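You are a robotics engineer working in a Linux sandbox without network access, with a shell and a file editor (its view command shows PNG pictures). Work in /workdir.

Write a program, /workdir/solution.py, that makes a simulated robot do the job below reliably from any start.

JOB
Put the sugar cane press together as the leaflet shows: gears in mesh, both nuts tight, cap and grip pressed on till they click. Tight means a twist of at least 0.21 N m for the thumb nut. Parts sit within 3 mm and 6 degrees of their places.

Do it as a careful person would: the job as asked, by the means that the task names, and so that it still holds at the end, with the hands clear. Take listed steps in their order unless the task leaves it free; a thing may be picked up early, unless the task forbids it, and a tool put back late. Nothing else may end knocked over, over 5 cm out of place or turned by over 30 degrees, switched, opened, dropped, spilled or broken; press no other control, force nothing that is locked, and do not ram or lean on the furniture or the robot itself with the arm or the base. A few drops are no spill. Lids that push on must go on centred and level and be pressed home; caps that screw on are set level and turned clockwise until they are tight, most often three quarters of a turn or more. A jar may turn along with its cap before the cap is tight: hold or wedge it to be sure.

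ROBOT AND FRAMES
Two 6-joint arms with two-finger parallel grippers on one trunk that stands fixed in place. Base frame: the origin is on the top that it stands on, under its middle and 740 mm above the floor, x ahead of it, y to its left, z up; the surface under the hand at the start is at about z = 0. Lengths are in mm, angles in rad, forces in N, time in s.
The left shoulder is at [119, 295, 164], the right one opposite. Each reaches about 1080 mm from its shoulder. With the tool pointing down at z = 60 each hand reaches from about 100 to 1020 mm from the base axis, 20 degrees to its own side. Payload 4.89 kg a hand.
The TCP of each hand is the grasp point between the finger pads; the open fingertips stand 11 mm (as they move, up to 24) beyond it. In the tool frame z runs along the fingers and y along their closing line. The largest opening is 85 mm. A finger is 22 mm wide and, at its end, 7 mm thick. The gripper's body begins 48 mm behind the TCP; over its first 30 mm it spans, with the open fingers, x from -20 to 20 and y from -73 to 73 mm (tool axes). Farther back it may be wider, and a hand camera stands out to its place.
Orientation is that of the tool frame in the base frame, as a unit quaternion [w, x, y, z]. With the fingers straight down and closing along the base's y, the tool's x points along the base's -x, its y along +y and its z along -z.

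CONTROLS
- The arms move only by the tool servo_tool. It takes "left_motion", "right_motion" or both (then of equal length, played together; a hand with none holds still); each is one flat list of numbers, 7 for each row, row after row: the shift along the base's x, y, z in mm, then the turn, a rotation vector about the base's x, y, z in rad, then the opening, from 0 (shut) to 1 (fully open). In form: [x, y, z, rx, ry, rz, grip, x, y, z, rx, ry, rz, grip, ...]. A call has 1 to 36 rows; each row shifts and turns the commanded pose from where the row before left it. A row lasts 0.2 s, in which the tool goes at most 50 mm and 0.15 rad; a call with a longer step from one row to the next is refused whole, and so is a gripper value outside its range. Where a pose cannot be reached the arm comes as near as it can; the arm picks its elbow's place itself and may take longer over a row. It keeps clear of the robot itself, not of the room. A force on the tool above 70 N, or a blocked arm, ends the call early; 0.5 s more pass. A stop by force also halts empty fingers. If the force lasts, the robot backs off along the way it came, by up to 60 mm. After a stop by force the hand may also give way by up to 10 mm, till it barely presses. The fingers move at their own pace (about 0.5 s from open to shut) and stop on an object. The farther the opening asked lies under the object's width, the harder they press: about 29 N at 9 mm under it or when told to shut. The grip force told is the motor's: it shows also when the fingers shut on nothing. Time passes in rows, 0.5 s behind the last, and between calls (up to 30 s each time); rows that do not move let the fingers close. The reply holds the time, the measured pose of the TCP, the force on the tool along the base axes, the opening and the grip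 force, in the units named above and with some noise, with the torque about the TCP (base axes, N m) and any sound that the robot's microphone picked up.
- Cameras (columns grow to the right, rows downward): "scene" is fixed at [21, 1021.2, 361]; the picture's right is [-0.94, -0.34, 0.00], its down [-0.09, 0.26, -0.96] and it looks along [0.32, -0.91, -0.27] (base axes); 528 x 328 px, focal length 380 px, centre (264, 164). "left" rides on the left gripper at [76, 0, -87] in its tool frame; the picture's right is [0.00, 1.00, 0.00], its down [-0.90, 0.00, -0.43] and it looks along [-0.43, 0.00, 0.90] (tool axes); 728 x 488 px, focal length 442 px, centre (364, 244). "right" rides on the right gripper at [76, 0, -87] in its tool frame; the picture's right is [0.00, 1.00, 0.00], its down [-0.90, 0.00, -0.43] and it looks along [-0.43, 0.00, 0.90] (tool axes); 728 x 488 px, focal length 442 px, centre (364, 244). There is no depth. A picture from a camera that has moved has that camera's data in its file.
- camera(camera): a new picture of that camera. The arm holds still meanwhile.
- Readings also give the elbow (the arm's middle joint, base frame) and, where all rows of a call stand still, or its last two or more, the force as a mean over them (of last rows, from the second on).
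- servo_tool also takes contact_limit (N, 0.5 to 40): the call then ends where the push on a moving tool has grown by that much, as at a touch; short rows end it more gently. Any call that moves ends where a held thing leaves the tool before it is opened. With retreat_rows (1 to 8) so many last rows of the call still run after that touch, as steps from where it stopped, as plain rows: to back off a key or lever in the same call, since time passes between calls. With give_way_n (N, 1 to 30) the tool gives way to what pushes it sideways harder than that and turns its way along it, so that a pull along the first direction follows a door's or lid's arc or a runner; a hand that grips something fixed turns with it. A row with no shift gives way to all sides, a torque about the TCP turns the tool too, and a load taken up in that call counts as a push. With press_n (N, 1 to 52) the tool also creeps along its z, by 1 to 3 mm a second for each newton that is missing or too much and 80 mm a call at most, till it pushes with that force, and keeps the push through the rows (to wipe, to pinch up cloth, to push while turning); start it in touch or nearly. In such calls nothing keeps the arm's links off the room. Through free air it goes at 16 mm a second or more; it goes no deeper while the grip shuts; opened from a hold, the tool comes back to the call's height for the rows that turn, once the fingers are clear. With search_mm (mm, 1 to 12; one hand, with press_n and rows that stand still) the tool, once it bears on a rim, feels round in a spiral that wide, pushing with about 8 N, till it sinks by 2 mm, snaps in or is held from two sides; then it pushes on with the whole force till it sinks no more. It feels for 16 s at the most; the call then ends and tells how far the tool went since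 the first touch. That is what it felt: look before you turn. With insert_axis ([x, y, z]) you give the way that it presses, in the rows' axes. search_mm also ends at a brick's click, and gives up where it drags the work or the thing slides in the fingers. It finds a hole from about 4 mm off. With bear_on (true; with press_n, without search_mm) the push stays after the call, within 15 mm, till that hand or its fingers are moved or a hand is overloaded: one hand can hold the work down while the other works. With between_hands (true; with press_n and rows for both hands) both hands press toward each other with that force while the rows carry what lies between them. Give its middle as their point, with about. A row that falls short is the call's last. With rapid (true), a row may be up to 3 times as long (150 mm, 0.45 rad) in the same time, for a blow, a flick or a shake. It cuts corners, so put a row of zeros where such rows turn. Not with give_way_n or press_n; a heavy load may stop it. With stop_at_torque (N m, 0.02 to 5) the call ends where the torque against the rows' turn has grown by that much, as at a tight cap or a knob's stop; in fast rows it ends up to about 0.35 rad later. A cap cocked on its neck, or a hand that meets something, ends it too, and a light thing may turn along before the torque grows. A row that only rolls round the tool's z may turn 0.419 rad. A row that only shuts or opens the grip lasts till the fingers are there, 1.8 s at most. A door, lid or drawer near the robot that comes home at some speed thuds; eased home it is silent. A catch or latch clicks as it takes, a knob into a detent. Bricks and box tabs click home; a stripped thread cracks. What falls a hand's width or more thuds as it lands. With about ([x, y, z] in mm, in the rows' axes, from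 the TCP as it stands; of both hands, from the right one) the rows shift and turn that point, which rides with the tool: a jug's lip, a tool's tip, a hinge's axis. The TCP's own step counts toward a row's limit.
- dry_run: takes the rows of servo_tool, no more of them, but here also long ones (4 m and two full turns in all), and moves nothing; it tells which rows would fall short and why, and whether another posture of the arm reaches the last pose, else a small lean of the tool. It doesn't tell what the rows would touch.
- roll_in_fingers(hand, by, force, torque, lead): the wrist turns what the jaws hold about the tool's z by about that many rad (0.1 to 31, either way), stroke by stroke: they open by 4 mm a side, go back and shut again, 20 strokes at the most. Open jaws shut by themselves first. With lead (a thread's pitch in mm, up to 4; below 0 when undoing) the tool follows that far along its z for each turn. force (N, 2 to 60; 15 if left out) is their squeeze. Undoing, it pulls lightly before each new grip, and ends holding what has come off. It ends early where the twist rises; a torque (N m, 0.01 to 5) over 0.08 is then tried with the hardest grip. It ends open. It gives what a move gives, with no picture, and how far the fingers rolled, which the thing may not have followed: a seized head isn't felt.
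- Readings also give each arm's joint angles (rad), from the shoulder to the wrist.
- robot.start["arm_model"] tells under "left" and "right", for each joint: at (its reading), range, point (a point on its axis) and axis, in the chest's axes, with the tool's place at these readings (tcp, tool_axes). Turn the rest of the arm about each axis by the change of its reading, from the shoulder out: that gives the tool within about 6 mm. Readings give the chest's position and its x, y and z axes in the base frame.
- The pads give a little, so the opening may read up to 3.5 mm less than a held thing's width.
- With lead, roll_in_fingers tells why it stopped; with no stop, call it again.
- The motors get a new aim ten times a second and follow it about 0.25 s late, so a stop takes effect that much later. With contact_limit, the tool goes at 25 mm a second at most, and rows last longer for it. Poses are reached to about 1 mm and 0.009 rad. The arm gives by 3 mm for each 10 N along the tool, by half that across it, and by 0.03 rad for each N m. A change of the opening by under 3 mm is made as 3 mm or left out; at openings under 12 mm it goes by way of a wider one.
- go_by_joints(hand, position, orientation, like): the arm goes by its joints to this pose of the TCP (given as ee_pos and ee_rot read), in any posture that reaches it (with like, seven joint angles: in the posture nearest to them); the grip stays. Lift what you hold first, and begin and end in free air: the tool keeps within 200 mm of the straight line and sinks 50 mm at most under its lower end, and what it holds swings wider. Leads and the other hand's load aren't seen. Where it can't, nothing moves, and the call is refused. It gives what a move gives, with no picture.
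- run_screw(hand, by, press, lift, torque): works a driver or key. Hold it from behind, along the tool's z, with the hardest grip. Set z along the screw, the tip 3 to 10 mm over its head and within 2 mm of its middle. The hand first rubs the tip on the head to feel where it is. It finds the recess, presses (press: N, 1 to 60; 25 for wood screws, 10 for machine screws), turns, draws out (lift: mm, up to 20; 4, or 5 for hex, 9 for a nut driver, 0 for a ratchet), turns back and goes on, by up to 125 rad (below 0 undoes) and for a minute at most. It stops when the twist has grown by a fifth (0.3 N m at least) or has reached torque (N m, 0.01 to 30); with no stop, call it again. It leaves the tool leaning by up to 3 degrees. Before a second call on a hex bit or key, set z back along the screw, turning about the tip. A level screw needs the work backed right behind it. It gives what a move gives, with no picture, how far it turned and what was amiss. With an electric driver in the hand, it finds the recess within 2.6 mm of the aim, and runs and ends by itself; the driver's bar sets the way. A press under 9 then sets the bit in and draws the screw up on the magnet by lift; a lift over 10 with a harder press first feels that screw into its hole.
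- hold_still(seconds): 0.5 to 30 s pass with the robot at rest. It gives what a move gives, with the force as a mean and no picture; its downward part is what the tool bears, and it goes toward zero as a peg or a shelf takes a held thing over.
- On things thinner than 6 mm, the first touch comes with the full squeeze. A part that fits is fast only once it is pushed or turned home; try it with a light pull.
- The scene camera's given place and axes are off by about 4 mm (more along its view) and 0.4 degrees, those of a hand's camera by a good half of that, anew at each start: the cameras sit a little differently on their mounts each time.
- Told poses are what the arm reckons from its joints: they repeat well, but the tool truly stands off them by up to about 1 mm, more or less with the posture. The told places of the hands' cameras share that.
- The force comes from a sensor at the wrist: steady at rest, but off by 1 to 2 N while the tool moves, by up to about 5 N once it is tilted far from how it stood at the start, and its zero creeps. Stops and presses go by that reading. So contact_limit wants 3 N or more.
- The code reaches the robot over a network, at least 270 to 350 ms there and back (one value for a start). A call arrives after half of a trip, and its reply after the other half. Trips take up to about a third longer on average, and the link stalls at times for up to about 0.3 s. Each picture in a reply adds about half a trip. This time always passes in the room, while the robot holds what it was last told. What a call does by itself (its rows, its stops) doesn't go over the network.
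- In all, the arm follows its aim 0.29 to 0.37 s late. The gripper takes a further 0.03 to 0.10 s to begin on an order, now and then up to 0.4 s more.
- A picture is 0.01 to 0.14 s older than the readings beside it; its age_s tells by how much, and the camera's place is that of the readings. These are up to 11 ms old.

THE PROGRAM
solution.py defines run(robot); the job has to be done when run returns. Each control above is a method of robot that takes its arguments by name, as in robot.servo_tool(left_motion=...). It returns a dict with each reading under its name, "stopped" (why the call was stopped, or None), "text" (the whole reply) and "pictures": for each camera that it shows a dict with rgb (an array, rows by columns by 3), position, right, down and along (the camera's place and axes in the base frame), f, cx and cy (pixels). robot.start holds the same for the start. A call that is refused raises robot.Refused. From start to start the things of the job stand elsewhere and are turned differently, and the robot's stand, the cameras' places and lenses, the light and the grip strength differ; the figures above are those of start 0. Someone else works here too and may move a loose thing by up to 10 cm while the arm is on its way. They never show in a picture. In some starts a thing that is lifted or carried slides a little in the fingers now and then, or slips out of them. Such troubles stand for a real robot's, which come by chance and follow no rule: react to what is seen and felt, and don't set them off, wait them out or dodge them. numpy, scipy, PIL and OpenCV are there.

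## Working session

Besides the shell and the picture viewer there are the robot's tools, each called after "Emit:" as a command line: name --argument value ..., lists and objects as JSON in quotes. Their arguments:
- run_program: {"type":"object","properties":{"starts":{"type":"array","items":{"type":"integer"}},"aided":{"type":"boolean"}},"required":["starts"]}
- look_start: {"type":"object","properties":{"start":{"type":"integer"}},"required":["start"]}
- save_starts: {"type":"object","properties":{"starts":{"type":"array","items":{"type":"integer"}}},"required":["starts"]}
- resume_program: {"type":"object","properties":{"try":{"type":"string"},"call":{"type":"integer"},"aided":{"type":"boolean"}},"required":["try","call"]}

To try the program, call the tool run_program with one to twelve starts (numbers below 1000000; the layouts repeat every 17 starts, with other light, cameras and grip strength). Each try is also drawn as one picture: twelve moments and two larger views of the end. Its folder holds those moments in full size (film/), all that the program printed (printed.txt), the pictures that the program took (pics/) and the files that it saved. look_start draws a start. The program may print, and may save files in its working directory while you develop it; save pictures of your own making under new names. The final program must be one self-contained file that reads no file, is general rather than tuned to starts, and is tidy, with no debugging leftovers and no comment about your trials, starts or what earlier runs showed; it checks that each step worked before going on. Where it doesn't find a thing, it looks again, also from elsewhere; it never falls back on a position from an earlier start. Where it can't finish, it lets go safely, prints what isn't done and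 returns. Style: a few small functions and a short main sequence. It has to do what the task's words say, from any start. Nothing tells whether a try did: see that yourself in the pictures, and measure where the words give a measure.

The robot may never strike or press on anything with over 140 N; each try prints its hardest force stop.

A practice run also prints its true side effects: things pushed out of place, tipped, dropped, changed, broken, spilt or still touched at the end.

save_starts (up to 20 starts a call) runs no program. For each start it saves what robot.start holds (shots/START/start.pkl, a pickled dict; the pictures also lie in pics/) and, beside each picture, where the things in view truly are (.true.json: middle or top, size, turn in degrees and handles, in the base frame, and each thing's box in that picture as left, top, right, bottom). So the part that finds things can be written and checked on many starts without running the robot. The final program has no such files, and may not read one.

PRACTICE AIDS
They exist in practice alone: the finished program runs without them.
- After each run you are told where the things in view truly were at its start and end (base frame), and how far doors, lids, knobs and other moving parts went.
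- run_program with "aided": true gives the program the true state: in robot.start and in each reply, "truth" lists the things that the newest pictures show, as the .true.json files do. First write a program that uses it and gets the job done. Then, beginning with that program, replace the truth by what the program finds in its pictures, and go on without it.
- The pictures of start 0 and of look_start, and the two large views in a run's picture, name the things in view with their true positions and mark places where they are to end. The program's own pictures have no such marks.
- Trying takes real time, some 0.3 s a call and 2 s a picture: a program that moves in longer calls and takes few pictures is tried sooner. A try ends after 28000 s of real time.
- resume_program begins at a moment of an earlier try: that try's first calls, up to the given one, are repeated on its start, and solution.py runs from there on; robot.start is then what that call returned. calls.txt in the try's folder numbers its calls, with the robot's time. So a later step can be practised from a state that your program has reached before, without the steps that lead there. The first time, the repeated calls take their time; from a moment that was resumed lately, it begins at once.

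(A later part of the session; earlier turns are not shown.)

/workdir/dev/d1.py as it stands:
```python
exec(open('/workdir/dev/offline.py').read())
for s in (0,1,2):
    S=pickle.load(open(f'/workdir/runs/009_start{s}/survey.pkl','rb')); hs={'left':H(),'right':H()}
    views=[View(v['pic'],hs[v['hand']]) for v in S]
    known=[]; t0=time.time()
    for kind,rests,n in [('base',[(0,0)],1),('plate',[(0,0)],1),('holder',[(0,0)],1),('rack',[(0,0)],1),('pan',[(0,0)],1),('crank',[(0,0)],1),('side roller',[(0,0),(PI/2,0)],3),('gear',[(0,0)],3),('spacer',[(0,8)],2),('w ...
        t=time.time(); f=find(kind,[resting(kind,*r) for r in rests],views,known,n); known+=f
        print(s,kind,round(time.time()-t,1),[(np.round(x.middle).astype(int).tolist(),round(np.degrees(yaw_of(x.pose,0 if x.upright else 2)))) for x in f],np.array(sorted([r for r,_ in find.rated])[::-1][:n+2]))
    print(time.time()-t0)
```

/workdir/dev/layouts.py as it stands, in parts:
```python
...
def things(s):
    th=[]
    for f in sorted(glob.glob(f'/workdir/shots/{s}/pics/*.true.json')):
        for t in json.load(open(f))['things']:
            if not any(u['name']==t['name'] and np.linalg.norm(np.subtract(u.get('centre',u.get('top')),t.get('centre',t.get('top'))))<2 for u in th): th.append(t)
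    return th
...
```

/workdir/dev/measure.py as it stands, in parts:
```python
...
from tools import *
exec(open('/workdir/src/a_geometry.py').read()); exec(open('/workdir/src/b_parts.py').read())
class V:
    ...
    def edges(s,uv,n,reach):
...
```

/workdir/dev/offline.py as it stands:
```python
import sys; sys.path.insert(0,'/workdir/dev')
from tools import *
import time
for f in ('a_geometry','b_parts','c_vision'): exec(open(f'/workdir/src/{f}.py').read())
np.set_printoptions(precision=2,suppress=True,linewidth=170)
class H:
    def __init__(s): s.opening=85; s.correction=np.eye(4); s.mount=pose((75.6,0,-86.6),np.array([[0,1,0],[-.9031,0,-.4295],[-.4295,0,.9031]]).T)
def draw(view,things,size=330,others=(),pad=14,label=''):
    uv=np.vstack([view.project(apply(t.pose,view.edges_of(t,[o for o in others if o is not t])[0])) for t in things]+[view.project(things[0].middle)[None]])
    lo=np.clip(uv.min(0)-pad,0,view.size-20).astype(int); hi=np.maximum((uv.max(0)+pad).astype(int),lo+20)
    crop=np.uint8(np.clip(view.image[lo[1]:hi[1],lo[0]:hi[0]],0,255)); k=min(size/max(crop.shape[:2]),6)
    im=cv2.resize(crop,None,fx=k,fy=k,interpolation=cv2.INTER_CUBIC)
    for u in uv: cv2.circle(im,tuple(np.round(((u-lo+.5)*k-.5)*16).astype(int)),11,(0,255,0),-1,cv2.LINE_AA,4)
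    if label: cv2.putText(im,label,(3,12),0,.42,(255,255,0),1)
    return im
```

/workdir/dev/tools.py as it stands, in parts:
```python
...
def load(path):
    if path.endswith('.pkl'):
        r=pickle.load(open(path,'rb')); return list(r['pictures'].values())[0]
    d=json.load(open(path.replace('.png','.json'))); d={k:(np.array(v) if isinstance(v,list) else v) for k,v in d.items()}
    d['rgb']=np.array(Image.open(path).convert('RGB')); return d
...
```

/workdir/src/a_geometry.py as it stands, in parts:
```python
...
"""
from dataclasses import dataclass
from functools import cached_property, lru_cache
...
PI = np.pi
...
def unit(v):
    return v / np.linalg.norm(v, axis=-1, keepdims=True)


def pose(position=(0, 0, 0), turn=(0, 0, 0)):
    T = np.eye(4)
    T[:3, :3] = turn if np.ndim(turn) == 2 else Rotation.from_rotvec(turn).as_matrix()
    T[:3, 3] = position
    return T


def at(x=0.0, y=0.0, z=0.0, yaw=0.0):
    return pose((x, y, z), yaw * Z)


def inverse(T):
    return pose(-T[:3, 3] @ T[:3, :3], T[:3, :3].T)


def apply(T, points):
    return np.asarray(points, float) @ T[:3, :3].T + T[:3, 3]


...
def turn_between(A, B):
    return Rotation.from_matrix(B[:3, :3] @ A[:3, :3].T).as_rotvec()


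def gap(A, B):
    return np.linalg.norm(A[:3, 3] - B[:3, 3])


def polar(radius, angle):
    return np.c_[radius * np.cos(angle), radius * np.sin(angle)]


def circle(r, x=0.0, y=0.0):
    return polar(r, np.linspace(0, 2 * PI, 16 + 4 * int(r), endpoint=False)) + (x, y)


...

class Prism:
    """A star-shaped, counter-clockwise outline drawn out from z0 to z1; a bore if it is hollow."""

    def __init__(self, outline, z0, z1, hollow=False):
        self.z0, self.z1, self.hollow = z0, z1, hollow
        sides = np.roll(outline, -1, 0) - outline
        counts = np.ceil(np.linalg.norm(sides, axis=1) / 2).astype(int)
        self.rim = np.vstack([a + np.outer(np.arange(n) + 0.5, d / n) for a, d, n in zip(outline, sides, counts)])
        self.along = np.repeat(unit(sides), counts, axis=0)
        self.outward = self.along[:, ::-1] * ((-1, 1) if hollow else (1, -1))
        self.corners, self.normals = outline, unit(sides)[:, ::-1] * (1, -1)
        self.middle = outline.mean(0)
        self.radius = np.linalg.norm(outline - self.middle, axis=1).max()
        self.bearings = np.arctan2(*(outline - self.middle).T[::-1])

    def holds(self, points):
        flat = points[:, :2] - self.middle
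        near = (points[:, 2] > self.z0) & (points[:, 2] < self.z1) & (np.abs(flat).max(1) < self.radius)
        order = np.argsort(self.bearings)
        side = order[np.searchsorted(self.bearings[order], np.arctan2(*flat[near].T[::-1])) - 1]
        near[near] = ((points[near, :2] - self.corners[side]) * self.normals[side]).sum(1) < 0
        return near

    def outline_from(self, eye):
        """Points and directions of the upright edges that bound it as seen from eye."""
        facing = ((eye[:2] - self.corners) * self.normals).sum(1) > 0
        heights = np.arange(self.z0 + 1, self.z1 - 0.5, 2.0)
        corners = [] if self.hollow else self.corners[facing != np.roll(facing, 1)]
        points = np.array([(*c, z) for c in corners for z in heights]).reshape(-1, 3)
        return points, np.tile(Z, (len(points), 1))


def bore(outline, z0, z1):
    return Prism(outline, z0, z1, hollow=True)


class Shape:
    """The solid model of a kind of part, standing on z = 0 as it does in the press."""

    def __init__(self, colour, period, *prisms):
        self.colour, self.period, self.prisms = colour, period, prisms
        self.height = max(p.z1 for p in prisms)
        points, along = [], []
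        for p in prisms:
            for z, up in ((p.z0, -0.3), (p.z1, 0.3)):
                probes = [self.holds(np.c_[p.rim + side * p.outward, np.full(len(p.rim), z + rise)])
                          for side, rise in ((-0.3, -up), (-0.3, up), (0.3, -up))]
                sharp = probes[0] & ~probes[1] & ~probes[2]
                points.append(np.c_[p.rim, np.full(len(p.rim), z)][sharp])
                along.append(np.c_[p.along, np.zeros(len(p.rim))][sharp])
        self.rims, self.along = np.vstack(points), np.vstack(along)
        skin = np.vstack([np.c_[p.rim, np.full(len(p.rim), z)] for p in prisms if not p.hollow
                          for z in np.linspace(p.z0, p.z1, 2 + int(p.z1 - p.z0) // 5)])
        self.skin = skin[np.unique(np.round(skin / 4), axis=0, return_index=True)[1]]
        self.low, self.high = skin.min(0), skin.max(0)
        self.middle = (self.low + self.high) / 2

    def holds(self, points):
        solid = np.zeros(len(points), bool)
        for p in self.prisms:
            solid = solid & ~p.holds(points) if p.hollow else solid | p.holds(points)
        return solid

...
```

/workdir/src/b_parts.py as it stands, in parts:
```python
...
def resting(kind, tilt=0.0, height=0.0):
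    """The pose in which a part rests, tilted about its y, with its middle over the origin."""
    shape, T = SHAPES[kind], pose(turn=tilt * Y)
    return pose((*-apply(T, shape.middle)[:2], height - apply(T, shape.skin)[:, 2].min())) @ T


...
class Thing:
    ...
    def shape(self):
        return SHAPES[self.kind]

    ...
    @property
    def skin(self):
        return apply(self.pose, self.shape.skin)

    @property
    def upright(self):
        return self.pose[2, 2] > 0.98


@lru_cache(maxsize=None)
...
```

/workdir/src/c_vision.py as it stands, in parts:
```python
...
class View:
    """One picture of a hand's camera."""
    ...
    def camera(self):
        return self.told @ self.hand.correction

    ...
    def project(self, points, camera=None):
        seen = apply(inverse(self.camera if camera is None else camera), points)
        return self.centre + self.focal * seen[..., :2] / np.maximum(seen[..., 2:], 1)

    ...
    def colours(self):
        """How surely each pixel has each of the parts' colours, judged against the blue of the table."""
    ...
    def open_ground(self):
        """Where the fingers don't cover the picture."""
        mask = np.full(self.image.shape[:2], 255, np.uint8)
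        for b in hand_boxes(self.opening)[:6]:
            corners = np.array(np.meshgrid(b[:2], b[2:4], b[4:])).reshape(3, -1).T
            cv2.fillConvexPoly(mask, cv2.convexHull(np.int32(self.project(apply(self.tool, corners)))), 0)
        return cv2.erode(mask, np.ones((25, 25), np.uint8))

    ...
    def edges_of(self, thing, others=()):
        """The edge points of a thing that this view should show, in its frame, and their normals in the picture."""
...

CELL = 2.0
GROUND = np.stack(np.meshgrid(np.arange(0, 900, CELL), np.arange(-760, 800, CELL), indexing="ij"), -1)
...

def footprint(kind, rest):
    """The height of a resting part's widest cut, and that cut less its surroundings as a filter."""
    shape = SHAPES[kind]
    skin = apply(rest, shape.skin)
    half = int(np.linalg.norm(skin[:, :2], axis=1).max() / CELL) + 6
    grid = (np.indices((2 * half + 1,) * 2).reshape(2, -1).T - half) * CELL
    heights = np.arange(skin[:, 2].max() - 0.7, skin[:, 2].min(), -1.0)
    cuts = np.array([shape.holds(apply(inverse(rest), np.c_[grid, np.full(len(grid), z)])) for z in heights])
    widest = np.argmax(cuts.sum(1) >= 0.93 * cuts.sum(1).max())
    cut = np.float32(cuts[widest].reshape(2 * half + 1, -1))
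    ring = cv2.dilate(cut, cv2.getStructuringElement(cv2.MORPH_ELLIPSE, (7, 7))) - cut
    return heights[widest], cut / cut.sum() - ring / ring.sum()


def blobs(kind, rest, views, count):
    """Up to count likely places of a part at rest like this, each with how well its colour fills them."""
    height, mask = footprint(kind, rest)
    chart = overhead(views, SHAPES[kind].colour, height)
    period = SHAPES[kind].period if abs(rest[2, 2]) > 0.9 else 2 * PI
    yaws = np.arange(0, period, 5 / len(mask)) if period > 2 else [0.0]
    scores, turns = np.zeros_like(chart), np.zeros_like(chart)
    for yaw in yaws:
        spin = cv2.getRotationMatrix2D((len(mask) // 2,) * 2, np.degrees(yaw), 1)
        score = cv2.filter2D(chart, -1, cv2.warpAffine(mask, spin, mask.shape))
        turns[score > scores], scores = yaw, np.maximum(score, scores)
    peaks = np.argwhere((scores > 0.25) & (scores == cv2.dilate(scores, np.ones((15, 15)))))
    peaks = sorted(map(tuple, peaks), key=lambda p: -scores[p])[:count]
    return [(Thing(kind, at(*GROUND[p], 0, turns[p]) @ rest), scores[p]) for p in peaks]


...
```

View /workdir/pics/m.png

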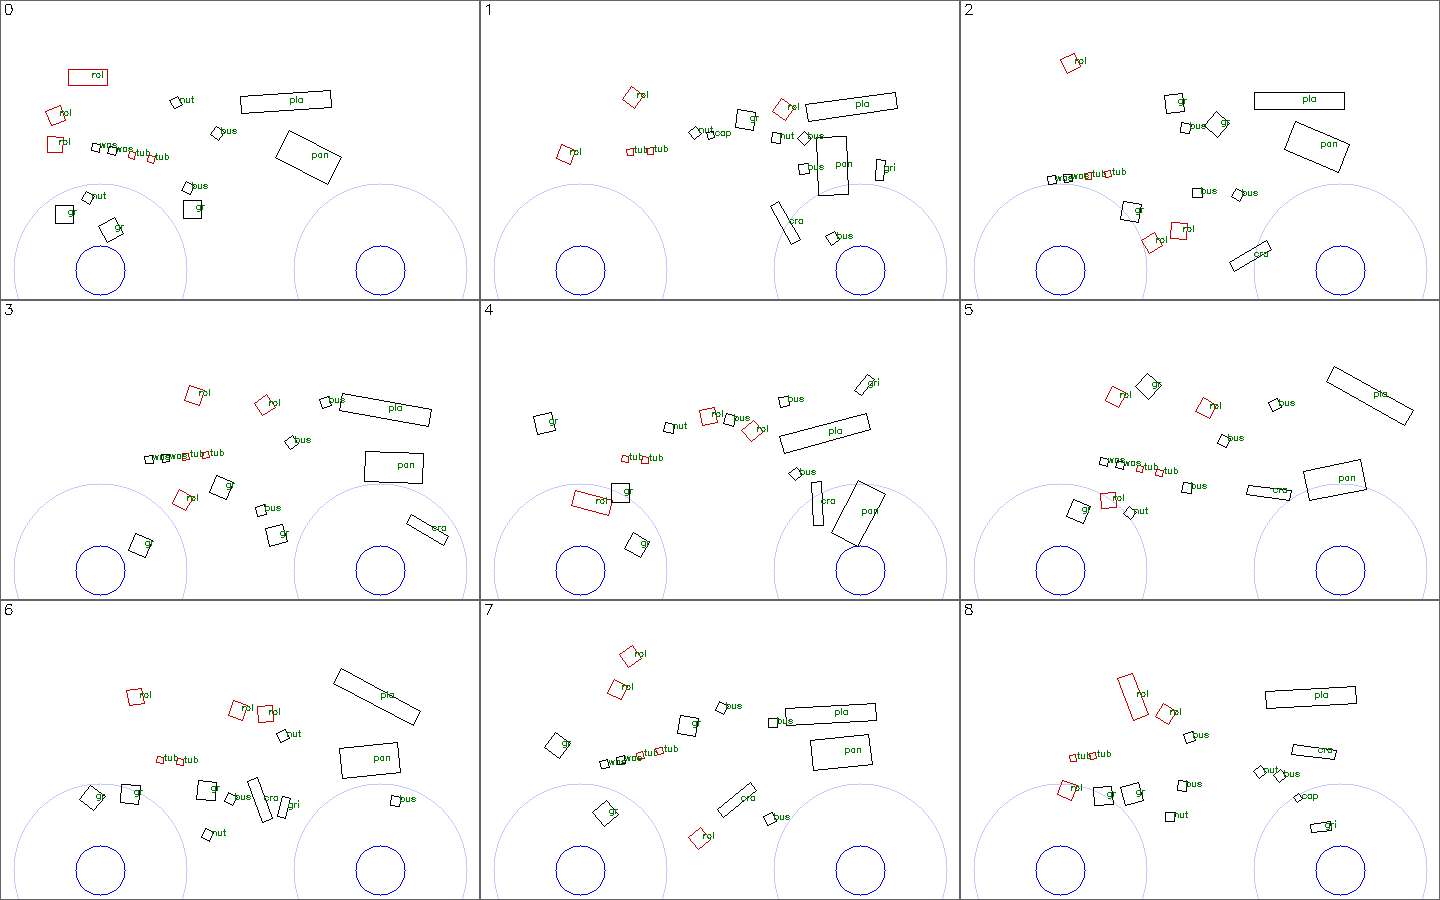

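View /workdir/pics/m1.png

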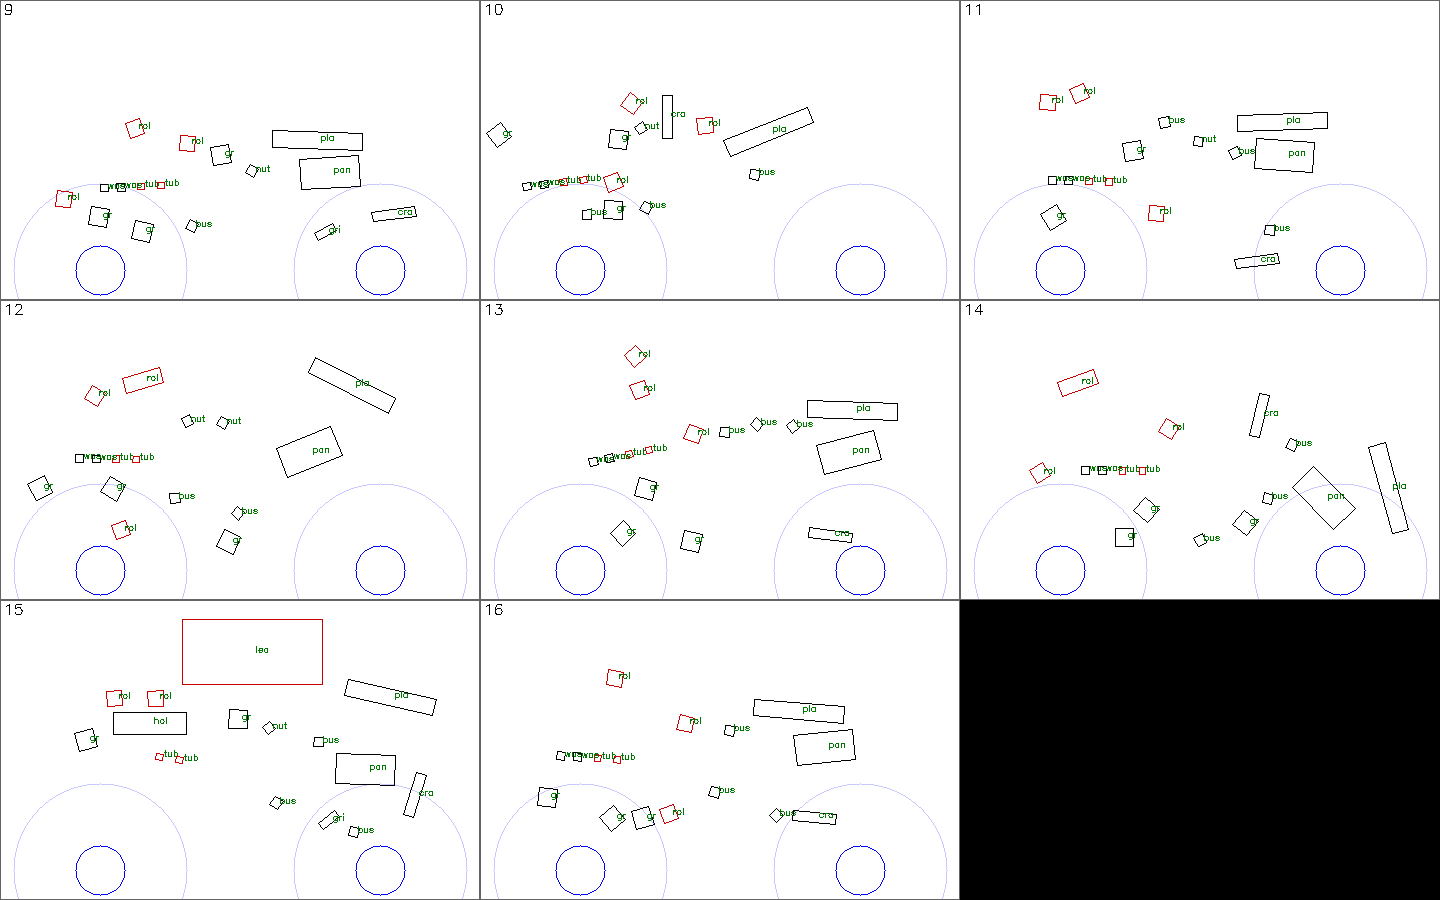

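```bash
cd /workdir; python3 - <<'E'
import pickle,numpy as np
for s in (0,5):
    r=pickle.load(open(f'shots/{s}/start.pkl','rb'))
    print([k for k in r])
    m=r['arm_model']
    if s==0:
        for h in ('left','right'): print(h,m[h])
    print(r['chest position'],r['left_ee_pos'],r['right_ee_pos'],r['left_ee_rot'],m['left']['joints'][0] if 'joints' in m['left'] else '')
for s in range(17):
    r=pickle.load(open(f'shots/{s}/start.pkl','rb')); print(s,r['left_ee_pos'],r['right_ee_pos'],r['left_joint angles'][0],r['right_joint angles'][0],r['chest position'])
E
cat runs/009_start0/printed.txt | head -30; cat runs/009_start0/calls.txt | head
```

```text
['stopped', 'text', 'time_s', 'left_ee_pos', 'left_ee_rot', 'left_ft_force', 'left_moment', 'left_opening', 'left_grip_force', 'left_joint angles', 'left_elbow', 'right_ee_pos', 'right_ee_rot', 'right_ft_force', 'right_moment', 'right_opening', 'right_grip_force', 'right_joint angles', 'right_elbow', 'chest position', 'chest axes', 'pictures', 'arm_model']
left {'at': [-0.44244, -0.35675, 0.0, 1.96472, 1.60762, 1.57062, -0.44314], 'range': [[-2.96706, 2.96706], [-1.65806, 1.95477], [0.0, 0.0], [0.03491, 2.86234], [-1.15192, 4.76475], [-2.96706, 2.96706], [-3.05433, 3.05433]], 'point': [[60.0, 420.0, 0.0], [119.1, 295.3, 0.0], [119.1, 295.3, 0.0], [-71.1, 350.1, 398.3], [282.9, 517.8, 383.7], [337.2, 403.1, 383.7], [427.6, 445.8, 283.7]], 'axis': [[0.0, 0.0, -1.0], [-0.4281, 0.9037, 0.0], [0.0, 0.0, 0.0], [-0.4281, 0.9037, 0.0], [0.4281, -0.9037, 0.0], [0.9037, 0.4281, -0.0002], [0.0001, 0.0003, 1.0]], 'slides': [False, False, False, False, False, False, False], 'tcp': [427.6, 445.8, 141.6], 'tool_axes': [[-1.0, 0.0008, 0.0001], [0.0008, 1.0, -0.0003], [-0.0001, -0.0003, -1.0]]}
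right {'at': [0.41696, 0.26861, 0.0, 1.32959, 1.59855, 1.57167, 0.41766], 'range': [[-2.96706, 2.96706], [-1.65806, 1.95477], [0.0, 0.0], [0.03491, 2.86234], [-1.15192, 4.76475], [-2.96706, 2.96706], [-3.05433, 3.05433]], 'point': [[60.0, -420.0, 0.0], [4.1, -293.8, 0.0], [4.1, -293.8, 0.0], [160.3, -367.9, 409.8], [518.6, -209.2, 399.0], [467.1, -93.1, 399.0], [558.6, -52.6, 299.1]], 'axis': [[0.0, 0.0, 1.0], [-0.405, 0.9143, 0.0], [0.0, 0.0, 0.0], [-0.405, 0.9143, 0.0], [0.405, -0.9143, 0.0], [-0.9143, -0.405, -0.0003], [0.0006, -0.0006, -1.0]], 'slides': [False, False, False, False, False, False, False], 'tcp': [558.7, -52.7, 157.0], 'tool_axes': [[-1.0, 0.0006, -0.0006], [0.0006, 1.0, -0.0006], [0.0006, -0.0006, -1.0]]}
[0.1, 0.1, 164.1] [427.6, 445.9, 305.6] [558.5, -52.8, 321.2] [0.0, 0.0, 1.0, 0.0] 
['stopped', 'text', 'time_s', 'left_ee_pos', 'left_ee_rot', 'left_ft_force', 'left_moment', 'left_opening', 'left_grip_force', 'left_joint angles', 'left_elbow', 'right_ee_pos', 'right_ee_rot', 'right_ft_force', 'right_moment', 'right_opening', 'right_grip_force', 'right_joint angles', 'right_elbow', 'chest position', 'chest axes', 'pictures', 'arm_model']
[0.1, 0.1, 163.9] [471.6, -55.0, 410.8] [540.6, -567.6, 344.9] [0.0, 0.0, 1.0, 0.0] 
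0 [427.6, 445.9, 305.6] [558.5, -52.8, 321.2] -0.442 0.417 [0.1, 0.1, 164.1]
1 [547.0, 123.3, 354.4] [530.9, -341.2, 363.7] 0.309 -0.12 [-0.0, -0.0, 164.0]
2 [547.4, 123.4, 337.0] [538.9, -269.5, 341.6] 0.309 0.035 [0.0, -0.0, 164.2]
3 [384.1, -55.7, 375.7] [423.1, -478.6, 343.1] 0.738 -0.532 [-0.1, -0.1, 163.9]
4 [533.1, 292.6, 404.0] [530.7, -183.0, 321.2] -0.014 0.209 [-0.1, -0.1, 164.0]
5 [471.6, -55.0, 410.8] [540.6, -567.6, 344.9] 0.642 -0.567 [0.1, 0.1, 163.9]
6 [547.1, 126.8, 355.8] [519.7, -210.9, 329.1] 0.304 0.159 [0.1, 0.1, 164.1]
7 [532.7, 177.0, 326.4] [543.8, -248.7, 363.4] 0.22 0.075 [0.1, 0.1, 163.9]
8 [526.6, 297.0, 377.8] [451.9, -144.7, 406.2] -0.023 0.328 [-0.0, 0.1, 164.1]
9 [512.1, 229.8, 360.2] [578.0, -293.1, 382.4] 0.12 -0.014 [0.0, -0.1, 164.0]
10 [501.6, 422.1, 332.2] [558.5, -52.6, 344.0] -0.312 0.417 [0.1, -0.0, 163.9]
11 [499.6, 254.9, 321.7] [602.6, -293.1, 328.4] 0.07 -0.014 [-0.0, -0.1, 164.1]
12 [455.2, 327.4, 410.8] [557.5, -63.1, 363.3] -0.106 0.401 [-0.0, -0.2, 163.9]
13 [466.7, 84.0, 385.1] [536.0, -370.2, 390.2] 0.433 -0.178 [0.0, 0.1, 163.8]
14 [471.2, 57.0, 394.4] [588.1, -487.3, 334.5] 0.476 -0.38 [-0.2, 0.1, 164.0]
15 [541.0, 148.2, 328.0] [515.1, -221.8, 380.4] 0.269 0.138 [-0.0, -0.2, 164.1]
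16 [499.7, 254.7, 310.8] [514.3, -224.4, 358.6] 0.07 0.133 [0.1, 0.0, 164.0]
1 1.4 s servo_tool
2 2.9 s servo_tool
3 4.4 s servo_tool
4 7.1 s servo_tool
5 8.8 s servo_tool
6 9.2 s camera
7 11.3 s servo_tool
8 11.6 s camera
9 13.9 s servo_tool
10 14.2 s camera
```

```bash
cd /workdir; python3 - <<'E'
import re
p='src/a_geometry.py'; s=open(p).read()
old=s[s.index("        skin = np.vstack([np.c_[p.rim"):s.index("    def holds(self, points):\n        solid")]
new='''        skin = np.vstack([p.skin() for p in prisms if not p.hollow])
        self.skin = skin[np.unique(np.round(skin / (4, 4, 1)), axis=0, return_index=True)[1]]
        self.low, self.high = skin.min(0), skin.max(0)
        self.middle = (self.low + self.high) / 2

'''
s=s.replace(old,new)
s=s.replace('''    def outline_from(self, eye):''','''    def skin(self):
        """Points spread over its wall and its top."""
        grid = self.middle + 6.0 * (np.indices((51, 51)).reshape(2, -1).T - 25)
        top = grid[self.holds(np.c_[grid, np.full(len(grid), self.z1 - 0.1)])]
        heights = np.linspace(self.z0, self.z1, 2 + int(self.z1 - self.z0) // 6)
        return np.vstack([np.c_[flat, np.full(len(flat), z)] for flat, z in [(top, self.z1)] + [(self.rim, z) for z in heights]])

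    def outline_from(self, eye):''')
s=s.replace('''def polar(radius''','''def corners_of(x0, x1, y0, y1, z0, z1):
    return np.array([(x, y, z) for x in (x0, x1) for y in (y0, y1) for z in (z0, z1)])


def polar(radius''')
open(p,'w').write(s)

p='src/c_vision.py'; s=open(p).read()
s=s.replace('''            corners = np.array(np.meshgrid(b[:2], b[2:4], b[4:])).reshape(3, -1).T
            cv2.fillConvexPoly(mask, cv2.convexHull(np.int32(self.project(apply(self.tool, corners)))), 0)
''','''            cv2.fillConvexPoly(mask, cv2.convexHull(np.int32(self.project(apply(self.tool, corners_of(*b))))), 0)
''')
old=s[s.index("CELL = 2.0"):s.index("def footprint")]
new='''CELL, CORNER, CELLS = 2.0, np.array([0.0, -760.0]), (450, 780)


def overhead(views, colour, height):
    """A map of the table, in rows along x and columns along y, of where the views agree on a colour at this height."""
    total, weights = 0.0, 1e-6
    for view in views:
        lens = np.array([[view.focal, 0, view.centre[0]], [0, view.focal, view.centre[1]], [0, 0, 1]])
        cells = np.array([[0, CELL, CORNER[0]], [CELL, 0, CORNER[1]], [0, 0, height], [0, 0, 1]])
        sure, seen = (cv2.warpPerspective(image, lens @ inverse(view.camera)[:3] @ cells, CELLS[::-1],
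                                          flags=cv2.INTER_LINEAR | cv2.WARP_INVERSE_MAP)
                      for image in (view.colours[colour], view.open_ground))
        x, y, z = (*(c + CELL * k for c, k in zip(CORNER, np.ogrid[:CELLS[0], :CELLS[1]])), height)
        ex, ey, ez = view.camera[:3, 3]
        weight = np.float32((1 + ((x - ex) ** 2 + (y - ey) ** 2) / (z - ez) ** 2) ** -2) * seen
        total, weights = total + weight * sure, weights + weight
    return total / weights / 255


'''
s=s.replace(old,new)
s=s.replace("Thing(kind, at(*GROUND[p], 0, turns[p]) @ rest)","Thing(kind, at(*(CORNER + CELL * np.array(p)), 0, turns[p]) @ rest)")
open(p,'w').write(s)
E
python3 dev/d1.py
```

```text
0 base 17.2 [([379, 49, 72], 90)] [0.24 0.13 0.13]
0 plate 6.2 [([562, -139, 5], 94)] [0.47 0.21 0.2 ]
0 holder 4.1 [([520, 370, 10], 88)] [0.54 0.22 0.21]
0 rack 5.9 [([410, 348, 8], 78)] [0.38 0.19 0.05]
0 pan 9.1 [([395, -207, 7], -117)] [0.47 0.41 0.18]
0 crank 4.3 [([198, -196, 20], 115)] [0.5  0.11 0.1 ]
0 side roller 6.0 [([525, 553, 58], 0), ([438, 554, 58], 0), ([640, 454, 23], 0)] [0.44 0.41 0.27 0.23 0.17]
0 gear 1.8 [([228, 527, 7], 0), ([182, 387, 7], 0), ([243, 144, 7], 31)] [0.5  0.47 0.38 0.08]
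0 spacer 0.9 [([393, 265, 52], 0), ([405, 324, 52], 0)] [0.36 0.36 0.2  0.08]
0 washer 1.0 [([428, 432, 18], 0), ([418, 383, 18], 0)] [0.61 0.59 0.47 0.29]
0 grip 3.0 [([389, -404, 12], 135)] [0.4  0.18 0.12]
0 bushing 1.8 [([306, 155, 7], 0), ([112, -161, 7], 0), ([470, 68, 7], 0)] [0.58 0.53 0.48 0.11 0.08]
0 nut 1.0 [([277, 456, 7], 0), ([562, 191, 7], 0)] [0.64 0.55 0.17 0.13]
0 cap 0.5 [([168, -33, 8], 0)] [0.52 0.2  0.16]
62.69038271903992
1 base 18.6 [([382, -44, 72], 90)] [0.23 0.17 0.03]
1 plate 9.0 [([552, -387, 5], 98)] [0.52 0.23 0.22]
1 holder 5.7 [([501, 268, 10], 90)] [0.51 0.22 0.17]
1 rack 6.6 [([413, 292, 8], 93)] [0.36 0.12 0.06]
1 pan 9.4 [([375, -329, 7], 2)] [0.42 0.32 0.16]
1 crank 7.0 [([203, -190, 20], 30)] [0.41 0.15 0.14]
1 side roller 7.8 [([407, 460, 58], 0), ([579, 260, 58], 0), ([544, -185, 58], 0)] [0.48 0.36 0.34 0.13 0.12]
1 gear 4.3 [([197, 336, 7], -5), ([231, 173, 7], 12), ([512, -71, 7], 23)] [0.36 0.26 0.2  0.09 0.06]
1 spacer 1.3 [([417, 207, 52], 0), ([414, 267, 52], 0)] [0.31 0.3  0.11 0.08]
1 washer 1.4 [([408, 377, 18], 0), ([411, 327, 18], 0)] [0.57 0.5  0.32 0.28]
1 grip 2.4 [([361, -473, 12], 177)] [0.42 0.21 0.16]
1 bushing 1.0 [([158, -331, 7], 0), ([457, -246, 7], 0), ([365, -245, 7], 0)] [0.57 0.52 0.49 0.17 0.1 ]
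1 nut 1.0 [([459, -163, 7], 0), ([472, 75, 7], 0)] [0.48 0.37 0.16 0.13]
1 cap 0.6 [([465, 27, 8], 0)] [0.37 0.18 0.17]
76.03987503051758
2 base 20.9 [([378, 1, 72], 90)] [0.25 0.13 0.13]
2 plate 9.5 [([565, -296, 5], 90)] [0.48 0.2  0.2 ]
2 holder 6.0 [([498, 320, 10], 90)] [0.5  0.22 0.19]
2 rack 6.3 [([337, 360, 8], 96)] [0.37 0.16 0.11]
2 pan 11.7 [([428, -350, 7], -113)] [0.45 0.37 0.17]
2 crank 5.8 [([101, -150, 20], -59)] [0.5  0.15 0.14]
2 side roller 7.2 [([175, 63, 58], 0), ([140, 144, 58], 0), ([678, 387, 58], 0)] [0.5  0.46 0.32 0.18 0.13]
2 gear 3.7 [([558, 77, 7], -25), ([232, 208, 7], 20), ([493, -50, 7], -11)] [0.28 0.26 0.24 0.06 0.06]
2 spacer 1.2 [([346, 276, 52], 0), ([340, 335, 52], 0)] [0.32 0.3  0.1  0.09]
2 washer 1.0 [([328, 444, 18], 0), ([333, 395, 18], 0)] [0.54 0.5  0.3  0.28]
2 grip 2.3 [([209, -406, 12], -142)] [0.45 0.27 0.26]
2 bushing 0.8 [([284, -113, 7], 0), ([289, 8, 7], 0), ([483, 43, 7], 0)] [0.59 0.57 0.53 0.1  0.05]
2 nut 1.1 [([218, -89, 7], 0), ([150, 285, 7], 0)] [0.54 0.53 0.21 0.17]
2 cap 0.6 [([253, -169, 8], 0)] [0.57 0.22 0.2 ]
77.98551559448242
```

```bash
cd /workdir; python3 - <<'E'
p='src/a_geometry.py'; s=open(p).read()
old=s[s.index("class Prism:"):]
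new='''class Prism:
    """A counter-clockwise outline drawn out from z0 to z1; a bore if it is hollow."""

    def __init__(self, corners, z0, z1, hollow=False):
        self.corners, self.z0, self.z1, self.hollow = corners, z0, z1, hollow
        sides = np.roll(corners, -1, 0) - corners
        counts = np.ceil(np.linalg.norm(sides, axis=1) / 2).astype(int)
        self.normals = unit(sides)[:, ::-1] * (1, -1)
        self.rim = np.vstack([a + np.outer(np.arange(n) + 0.5, d / n) for a, d, n in zip(corners, sides, counts)])
        self.along = np.repeat(unit(sides), counts, axis=0)
        self.outward = self.along[:, ::-1] * ((-1, 1) if hollow else (1, -1))

    def outline_from(self, eye):
        """Points on the upright edges that bound it as seen from eye."""
        facing = ((eye[:2] - self.corners) * self.normals).sum(1) > 0
        corners = [] if self.hollow else self.corners[facing != np.roll(facing, 1)]
        return np.array([(*c, z) for c in corners for z in np.arange(self.z0 + 1, self.z1 - 0.5, 2.0)]).reshape(-1, 3)


def bore(corners, z0, z1):
    return Prism(corners, z0, z1, hollow=True)


def raised(flat, z):
    return np.c_[flat, np.full(len(flat), float(z))]


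class Shape:
    """The solid model of a kind of part, standing on z = 0 as it does in the press."""
    GRAIN = 0.15

    def __init__(self, colour, period, *prisms):
        self.colour, self.period, self.prisms = colour, period, prisms
        solid = np.vstack([raised(p.corners, z) for p in prisms if not p.hollow for z in (p.z0, p.z1)])
        self.low, self.high = solid.min(0), solid.max(0)
        self.middle = (self.low + self.high) / 2
        self.levels = np.unique([(p.z0, p.z1) for p in prisms])
        self.layers = np.zeros((len(self.levels), *np.int32((self.high - self.low)[1::-1] / self.GRAIN + 2)), np.uint8)
        for p in prisms:
            for k in np.flatnonzero((self.levels >= p.z0) & (self.levels < p.z1)):
                cv2.fillPoly(self.layers[k], [np.int32((p.corners - self.low[:2]) / self.GRAIN + 0.5)], int(not p.hollow))

    def holds(self, points):
        solid = ((points > self.low) & (points < self.high)).all(-1)
        x, y = np.int32((points[solid, :2] - self.low[:2]) / self.GRAIN + 0.5).T
        solid[solid] = self.layers[np.searchsorted(self.levels, points[solid, 2]) - 1, y, x]
        return solid

    @cached_property
    def rims(self):
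        """Points and directions of its sharp level edges."""
        found = []
        for p in self.prisms:
            for z, up in ((p.z0, -0.35), (p.z1, 0.35)):
                inside, above, beside = (self.holds(raised(p.rim + side * p.outward, z + rise))
                                         for side, rise in ((-0.35, -up), (-0.35, up), (0.35, -up)))
                found.append(np.c_[raised(p.rim, z), raised(p.along, 0)][inside & ~above & ~beside])
        return np.hsplit(np.vstack(found), 2)

    @cached_property
    def skin(self):
        """Points spread over its walls and tops."""
        grid = np.mgrid[self.low[0]:self.high[0]:6, self.low[1]:self.high[1]:6].reshape(2, -1).T
        tops = [raised(grid, z)[self.holds(raised(grid, z - 0.1)) & ~self.holds(raised(grid, z + 0.1))] for z in self.levels]
        walls = [raised(p.rim[::2], z) for p in self.prisms if not p.hollow
                 for z in np.linspace(p.z0, p.z1, 2 + int(p.z1 - p.z0) // 6)]
        return np.vstack(tops + walls)

    def hides(self, points, eye):
        """Which of the points it hides from eye, all in its own frame."""
        rays = unit(eye - points) + 1e-9
        ends = np.sort([(self.low - points) / rays, (self.high - points) / rays], axis=0)
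        near, far = np.maximum(ends[0].max(1), 0.8), ends[1].min(1)
        hidden = far > near
        steps = near[hidden, None] + (far - near)[hidden, None] * np.linspace(0.02, 1, 40) ** 2
        hidden[hidden] = self.holds(points[hidden, None] + steps[..., None] * rays[hidden, None]).any(1)
        return hidden

    def edges_from(self, eye):
        """Points and directions of the edges that can be seen from eye."""
        upright = np.vstack([p.outline_from(eye) for p in self.prisms])
        points, along = np.vstack([self.rims[0], upright]), np.vstack([self.rims[1], np.tile(Z, (len(upright), 1))])
        aside = unit(np.cross(along, eye - points))
        seen = ~self.hides(points + 0.35 * aside, eye) | ~self.hides(points - 0.35 * aside, eye)
        return points[seen], along[seen]
'''
s=s.replace(old,new)
open(p,'w').write(s)
p='src/b_parts.py'; s=open(p).read()
s=s.replace('''    return pose((*-apply(T, shape.middle)[:2], height - apply(T, shape.skin)[:, 2].min())) @ T''','''    return pose((*-apply(T, shape.middle)[:2], height - apply(T, shape.skin)[:, 2].min())) @ T''')
open(p,'w').write(s)
E
sed -i 's/for s in (0,1,2)/for s in (0,)/' dev/d1.py; python3 -m cProfile -s tottime dev/d1.py | head -40
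```

```text
0 base 12.5 [([379, 49, 72], 90)] [0.23 0.13 0.13]
0 plate 7.3 [([562, -139, 5], 94)] [0.49 0.21 0.21]
0 holder 4.1 [([520, 370, 10], 88)] [0.54 0.22 0.22]
0 rack 5.7 [([410, 348, 8], 78)] [0.38 0.19 0.05]
0 pan 7.0 [([395, -207, 7], -117)] [0.47 0.41 0.19]
0 crank 4.1 [([198, -196, 20], 115)] [0.51 0.12 0.11]
0 side roller 6.0 [([525, 553, 58], 0), ([438, 554, 58], 0), ([640, 454, 23], 0)] [0.45 0.42 0.29 0.24 0.17]
0 gear 2.4 [([228, 527, 7], -30), ([182, 387, 7], 0), ([243, 144, 7], 31)] [0.51 0.48 0.38 0.09 0.04]
0 spacer 0.9 [([393, 265, 52], 0), ([405, 324, 52], 0)] [0.36 0.35 0.19 0.09]
0 washer 0.7 [([428, 432, 18], 0), ([418, 383, 18], 0)] [0.6  0.59 0.46 0.28]
0 grip 2.9 [([389, -404, 12], 135)] [0.42 0.19 0.16]
0 bushing 0.7 [([306, 155, 7], 0), ([112, -161, 7], 0), ([470, 68, 7], 0)] [0.58 0.53 0.48 0.11 0.08]
0 nut 0.8 [([277, 456, 7], 0), ([562, 191, 7], 0)] [0.64 0.55 0.17 0.13]
0 cap 0.8 [([168, -33, 8], 0)] [0.52 0.2  0.16]
56.08358287811279
         2389580 function calls (2367997 primitive calls) in 58.479 seconds

   Ordered by: internal time

   ncalls  tottime  percall  cumtime  percall filename:lineno(function)
      821   26.394    0.032   26.394    0.032 {filter2D}
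     6406    7.109    0.001    9.118    0.001 <string>:125(holds)
    66195    3.509    0.000    3.509    0.000 {method 'reduce' of 'numpy.ufunc' objects}
     5390    2.924    0.001   13.827    0.003 <string>:151(hides)
      360    1.522    0.004    1.522    0.004 {warpPerspective}
       15    1.199    0.080    3.438    0.229 <string>:176(overhead)
       15    1.166    0.078   31.776    2.118 <string>:206(blobs)
    42799    0.889    0.000    0.913    0.000 <string>:43(apply)
       12    0.731    0.061    1.973    0.164 <string>:55(edge_maps)
     5418    0.648    0.000    0.648    0.000 {method 'sort' of 'numpy.ndarray' objects}
    16641    0.608    0.000    1.383    0.000 <string>:28(project)
    37591    0.494    0.000    0.846    0.000 <string>:28(pose)
    20416    0.443    0.000    1.774    0.000 _linalg.py:2623(norm)
      985    0.442    0.000    0.442    0.000 {method 'read' of '_io.BufferedReader' objects}
     6406    0.425    0.000    0.425    0.000 {method 'searchsorted' of 'numpy.ndarray' objects}
     6599    0.391    0.000    0.796    0.000 <string>:95(outline_from)
    89/86    0.316    0.004    0.328    0.004 {built-in method _imp.create_dynamic}
     1428    0.308    0.000   13.007    0.009 <string>:161(edges_from)
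     1428    0.270    0.000   16.809    0.012 <string>:83(edges_of)
      576    0.246    0.000    0.669    0.001 <string>:70(nearest_edges)
```

```bash
cd /workdir; python3 - <<'E'
p='src/c_vision.py'; s=open(p).read()
s=s.replace("np.arange(0, period, 5 / len(mask))","np.arange(0, period, 12 / len(mask))")
s=s.replace('''    peaks = sorted(map(tuple, peaks), key=lambda p: -scores[p])[:count]
''','''    peaks = sorted(map(tuple, peaks), key=lambda p: -scores[p])[:count]
''')
open(p,'w').write(s)
E
cat > src/d_arms.py <<'E'


# ---------------------------------------------------------------- the arms

DOWN = pose(turn=PI * Y)
STROKE = 85.0
WRIST, SIDESTEP, KNUCKLE, UPPER_ARM, FOREARM = 242.0, 134.0, 100.0, 425.0, 392.0


class Hand:
    """One arm with its gripper, its camera and the part that it holds (posed in the tool frame)."""

    def __init__(self, robot, name):
        self.robot, self.name, self.side = robot, name, 1 if name == "left" else -1
        self.shoulder = np.add(robot.start["chest position"], robot.start["arm_model"][name]["point"][0])
        self.reading, self.grip, self.load = robot.start, 1.0, None
        self.correction, self.mounts = np.eye(4), []

    def read(self, what):
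        return np.array(self.reading[f"{self.name}_{what}"])

    @property
    def tool(self):
        return pose(self.read("ee_pos"), Rotation.from_quat(np.roll(self.read("ee_rot"), -1)).as_matrix())

    @property
    def opening(self):
        return float(self.read("opening"))

    @property
    def mount(self):
        mean = np.mean(self.mounts, axis=0)
        return pose(mean[:3, 3], Rotation.from_matrix(mean[:3, :3]).as_matrix())

    @property
    def held(self):
        return Thing(self.load.kind, self.tool @ self.load.pose)

    def look(self):
        view = View(self.robot.camera(camera=self.name)["pictures"][self.name], self)
        self.mounts.append(inverse(self.tool) @ view.told)
        return view

    def roll_axes(self, wrist, z):
        """The normal of the arm's plane, and the tool's x and y when the last joint is at zero."""
        x, y, _ = wrist - self.shoulder
        bearing = np.arctan2(y, x) + self.side * np.arcsin(min(1.0, SIDESTEP / np.hypot(x, y)))
        normal = np.array([-np.sin(bearing), np.cos(bearing), 0])
        outward = unit(np.cross(z, normal))
        return normal, -outward, np.cross(outward, z)

    def posture(self, tool):
        """The wrist's radius and bearing from the shoulder, the tool's height, its lean and its roll."""
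        z = tool[:3, 2]
        wrist = tool[:3, 3] - WRIST * z
        _, x0, y0 = self.roll_axes(wrist, z)
        x, y, _ = wrist - self.shoulder
        return np.array([np.hypot(x, y), np.arctan2(y, x), tool[2, 3], *z[:2], np.arctan2(tool[:3, 0] @ y0, tool[:3, 0] @ x0)])

    def tool_at(self, posture):
        radius, bearing, height, zx, zy, roll = posture
        z = np.array([zx, zy, -np.sqrt(1 - zx ** 2 - zy ** 2)])
        wrist = np.r_[self.shoulder[:2] + polar(radius, bearing)[0], height - WRIST * z[2]]
        return pose(wrist + WRIST * z, np.column_stack([*self.roll_axes(wrist, z)[1:], z])) @ at(yaw=roll)

    def links(self, tool):
        """The arm as rods (end, end, radius), or None where the tool is out of its easy reach."""
        z = tool[:3, 2]
        wrist = tool[:3, 3] - WRIST * z
        radius, *_, roll = self.posture(tool)
        normal, x0, _ = self.roll_axes(wrist, z)
        inward, knuckle = -self.side * normal, wrist + KNUCKLE * x0
        span = knuckle - SIDESTEP * inward - self.shoulder
        length = np.linalg.norm(span)
        if radius < 275 or abs(roll) > 2.9 or abs(z @ normal) > 0.8 or not 165 < length < 790:
            return None
        lift = np.arccos((UPPER_ARM ** 2 + length ** 2 - FOREARM ** 2) / (2 * UPPER_ARM * length))
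        elbow = self.shoulder + Rotation.from_rotvec(-lift * normal).apply(span * UPPER_ARM / length)
        housing = self.shoulder + SIDESTEP * inward
        return [(self.shoulder, housing + 10 * inward, 62), (housing, elbow + SIDESTEP * inward, 55),
                (elbow, self.shoulder + span, 45), (self.shoulder + span, knuckle, 50), (knuckle, wrist, 50),
                (wrist, tool[:3, 3] - 135 * z, 42)]

    def path(self, *stops):
        """Poses through the stops that swing round the shoulder, in steps that the arm takes in a row."""
        poses = [stops[0]]
        for start, end in zip(stops, stops[1:]):
            a, b = self.posture(start), self.posture(end)
            for count in itertools.count(1 + int(gap(start, end) / 45)):
                leg = [self.tool_at(p) for p in np.linspace(a, b, count + 1)]
                if all(gap(A, B) < 45 and np.linalg.norm(turn_between(A, B)) < 0.14 for A, B in zip(leg, leg[1:])):
                    break
            poses += leg[1:]
        return poses

    def motion(self, poses):
        rows = [(*(B[:3, 3] - A[:3, 3]), *turn_between(A, B), self.grip) for A, B in zip(poses, poses[1:])]
        return {f"{self.name}_motion": np.ravel(rows).tolist()}

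    def reaches(self, poses):
        some = poses[:-1:1 + len(poses) // 30] + poses[-1:]
        return "every row is in reach" in self.robot.dry_run(**self.motion(some))["text"]

    def follow(self, poses, **options):
        """Move through the poses, the first being the present one. Returns why the move was stopped, if it was."""
        poses = poses + poses[-1:]
        for k in range(0, len(poses) - 1, 36):
            self.reading = self.robot.servo_tool(**self.motion(poses[k:k + 37]), **options)
            if self.reading["stopped"]:
                return self.reading["stopped"]

    def move(self, tool, **options):
        return self.follow(self.path(self.tool, tool), **options)

    def rise(self, by, **options):
        return self.move(at(z=by) @ self.tool, **options)

    def settle(self, tool, tips=((0, 0, 0),)):
        """Come as near to a pose as the arm can, judged by how far off sideways these points of the tool frame are."""
        for attempt in range(6):
            if np.abs(apply(tool, tips) - apply(self.tool, tips))[:, :2].max() < 0.25 + 0.05 * attempt and gap(tool, self.tool) < 1:
                return
            self.move(tool, contact_limit=8)

    def open_to(self, width):
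        self.grip = float(np.clip(width / STROKE, 0, 1))
        self.follow([self.tool] * 2)
E
sed -i 's/^from dataclasses import dataclass/import itertools\nfrom dataclasses import dataclass/' src/a_geometry.py
cat > dev/offline.py <<'E'
import sys; sys.path.insert(0,'/workdir/dev')
from tools import *
import time
for f in sorted(glob.glob('/workdir/src/*.py')): exec(compile(open(f).read(),f,'exec'))
np.set_printoptions(precision=2,suppress=True,linewidth=170)
class FakeRobot:
    start=pickle.load(open('/workdir/shots/0/start.pkl','rb'))
    def dry_run(s,**k): return {'text':'every row is in reach'}
def H(name='left'):
    h=Hand(FakeRobot(),name); h.mounts=[pose((75.6,0,-86.6),np.array([[0,1,0],[-.9031,0,-.4295],[-.4295,0,.9031]]).T)]; return h
exec(open('/workdir/dev/draw.py').read())
E
cat > dev/draw.py <<'E'
def draw(view,things,size=330,others=(),pad=14,label='',dots=True):
    uv=np.vstack([view.project(apply(t.pose,view.edges_of(t,[o for o in others if o is not t])[0])) for t in things]+[view.project(things[0].middle)[None]])
    lo=np.clip(uv.min(0)-pad,0,view.size-20).astype(int); hi=np.maximum((uv.max(0)+pad).astype(int),lo+20)
    crop=np.uint8(np.clip(view.image[lo[1]:hi[1],lo[0]:hi[0]],0,255)); k=min(size/max(crop.shape[:2]),6)
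    im=cv2.resize(crop,None,fx=k,fy=k,interpolation=cv2.INTER_CUBIC)
    for u in uv if dots else []: cv2.circle(im,tuple(np.round(((u-lo+.5)*k-.5)*16).astype(int)),11,(0,255,0),-1,cv2.LINE_AA,4)
    if label: cv2.putText(im,label,(3,12),0,.42,(255,255,0),1)
    return im
E
python3 - <<'E'
exec(open('/workdir/dev/offline.py').read())
for n in ('left','right'):
    h=H(n); T=h.tool; p=h.posture(T); print(p,h.read('joint angles'),np.abs(h.tool_at(p)-T).max()); print(h.read('elbow')); 
    for l in h.links(T): print(l)
    T2=pose((300,100,50),(0.3,0.4,0.5))@DOWN; print(np.abs(h.tool_at(h.posture(T2))-T2).max(), len(h.path(T,T2)))
E
```

```text
[368.4    0.07 305.6    0.     0.     0.44] [-0.44 -0.36  0.    1.97  1.61  1.57 -0.44] 5.684341886080802e-14
[-70.9 350.1 561.9]
(array([ 60.1, 420.1, 164.1]), array([121.74, 289.96, 164.1 ]), 62)
(array([117.46, 299.  , 164.1 ]), array([-16.79, 235.41, 562.29]), 55)
(array([-74.16, 356.51, 562.29]), array([279.86, 524.19, 547.6 ]), 45)
(array([279.86, 524.19, 547.6 ]), array([337.23, 403.09, 547.6 ]), 50)
(array([337.23, 403.09, 547.6 ]), array([427.6, 445.9, 547.6]), 50)
(array([427.6, 445.9, 547.6]), array([427.6, 445.9, 440.6]), 42)
1.1368683772161603e-13 14
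[619.     0.63 321.2    0.     0.     0.42] [0.42 0.27 0.   1.33 1.6  1.57 0.42] 1.1368683772161603e-13
[ 159.8 -367.9  574. ]
(array([  60.1, -419.9,  164.1]), array([   1.82, -288.22,  164.1 ]), 62)
(array([   5.87, -297.36,  164.1 ]), array([ 108.72, -251.85,  573.95]), 55)
(array([ 162.95, -374.38,  573.95]), array([ 521.28, -215.81,  563.2 ]), 45)
(array([ 521.28, -215.81,  563.2 ]), array([467.05, -93.27, 563.2 ]), 50)
(array([467.05, -93.27, 563.2 ]), array([558.5, -52.8, 563.2]), 50)
(array([558.5, -52.8, 563.2]), array([558.5, -52.8, 456.2]), 42)
2.842170943040401e-14 11
```

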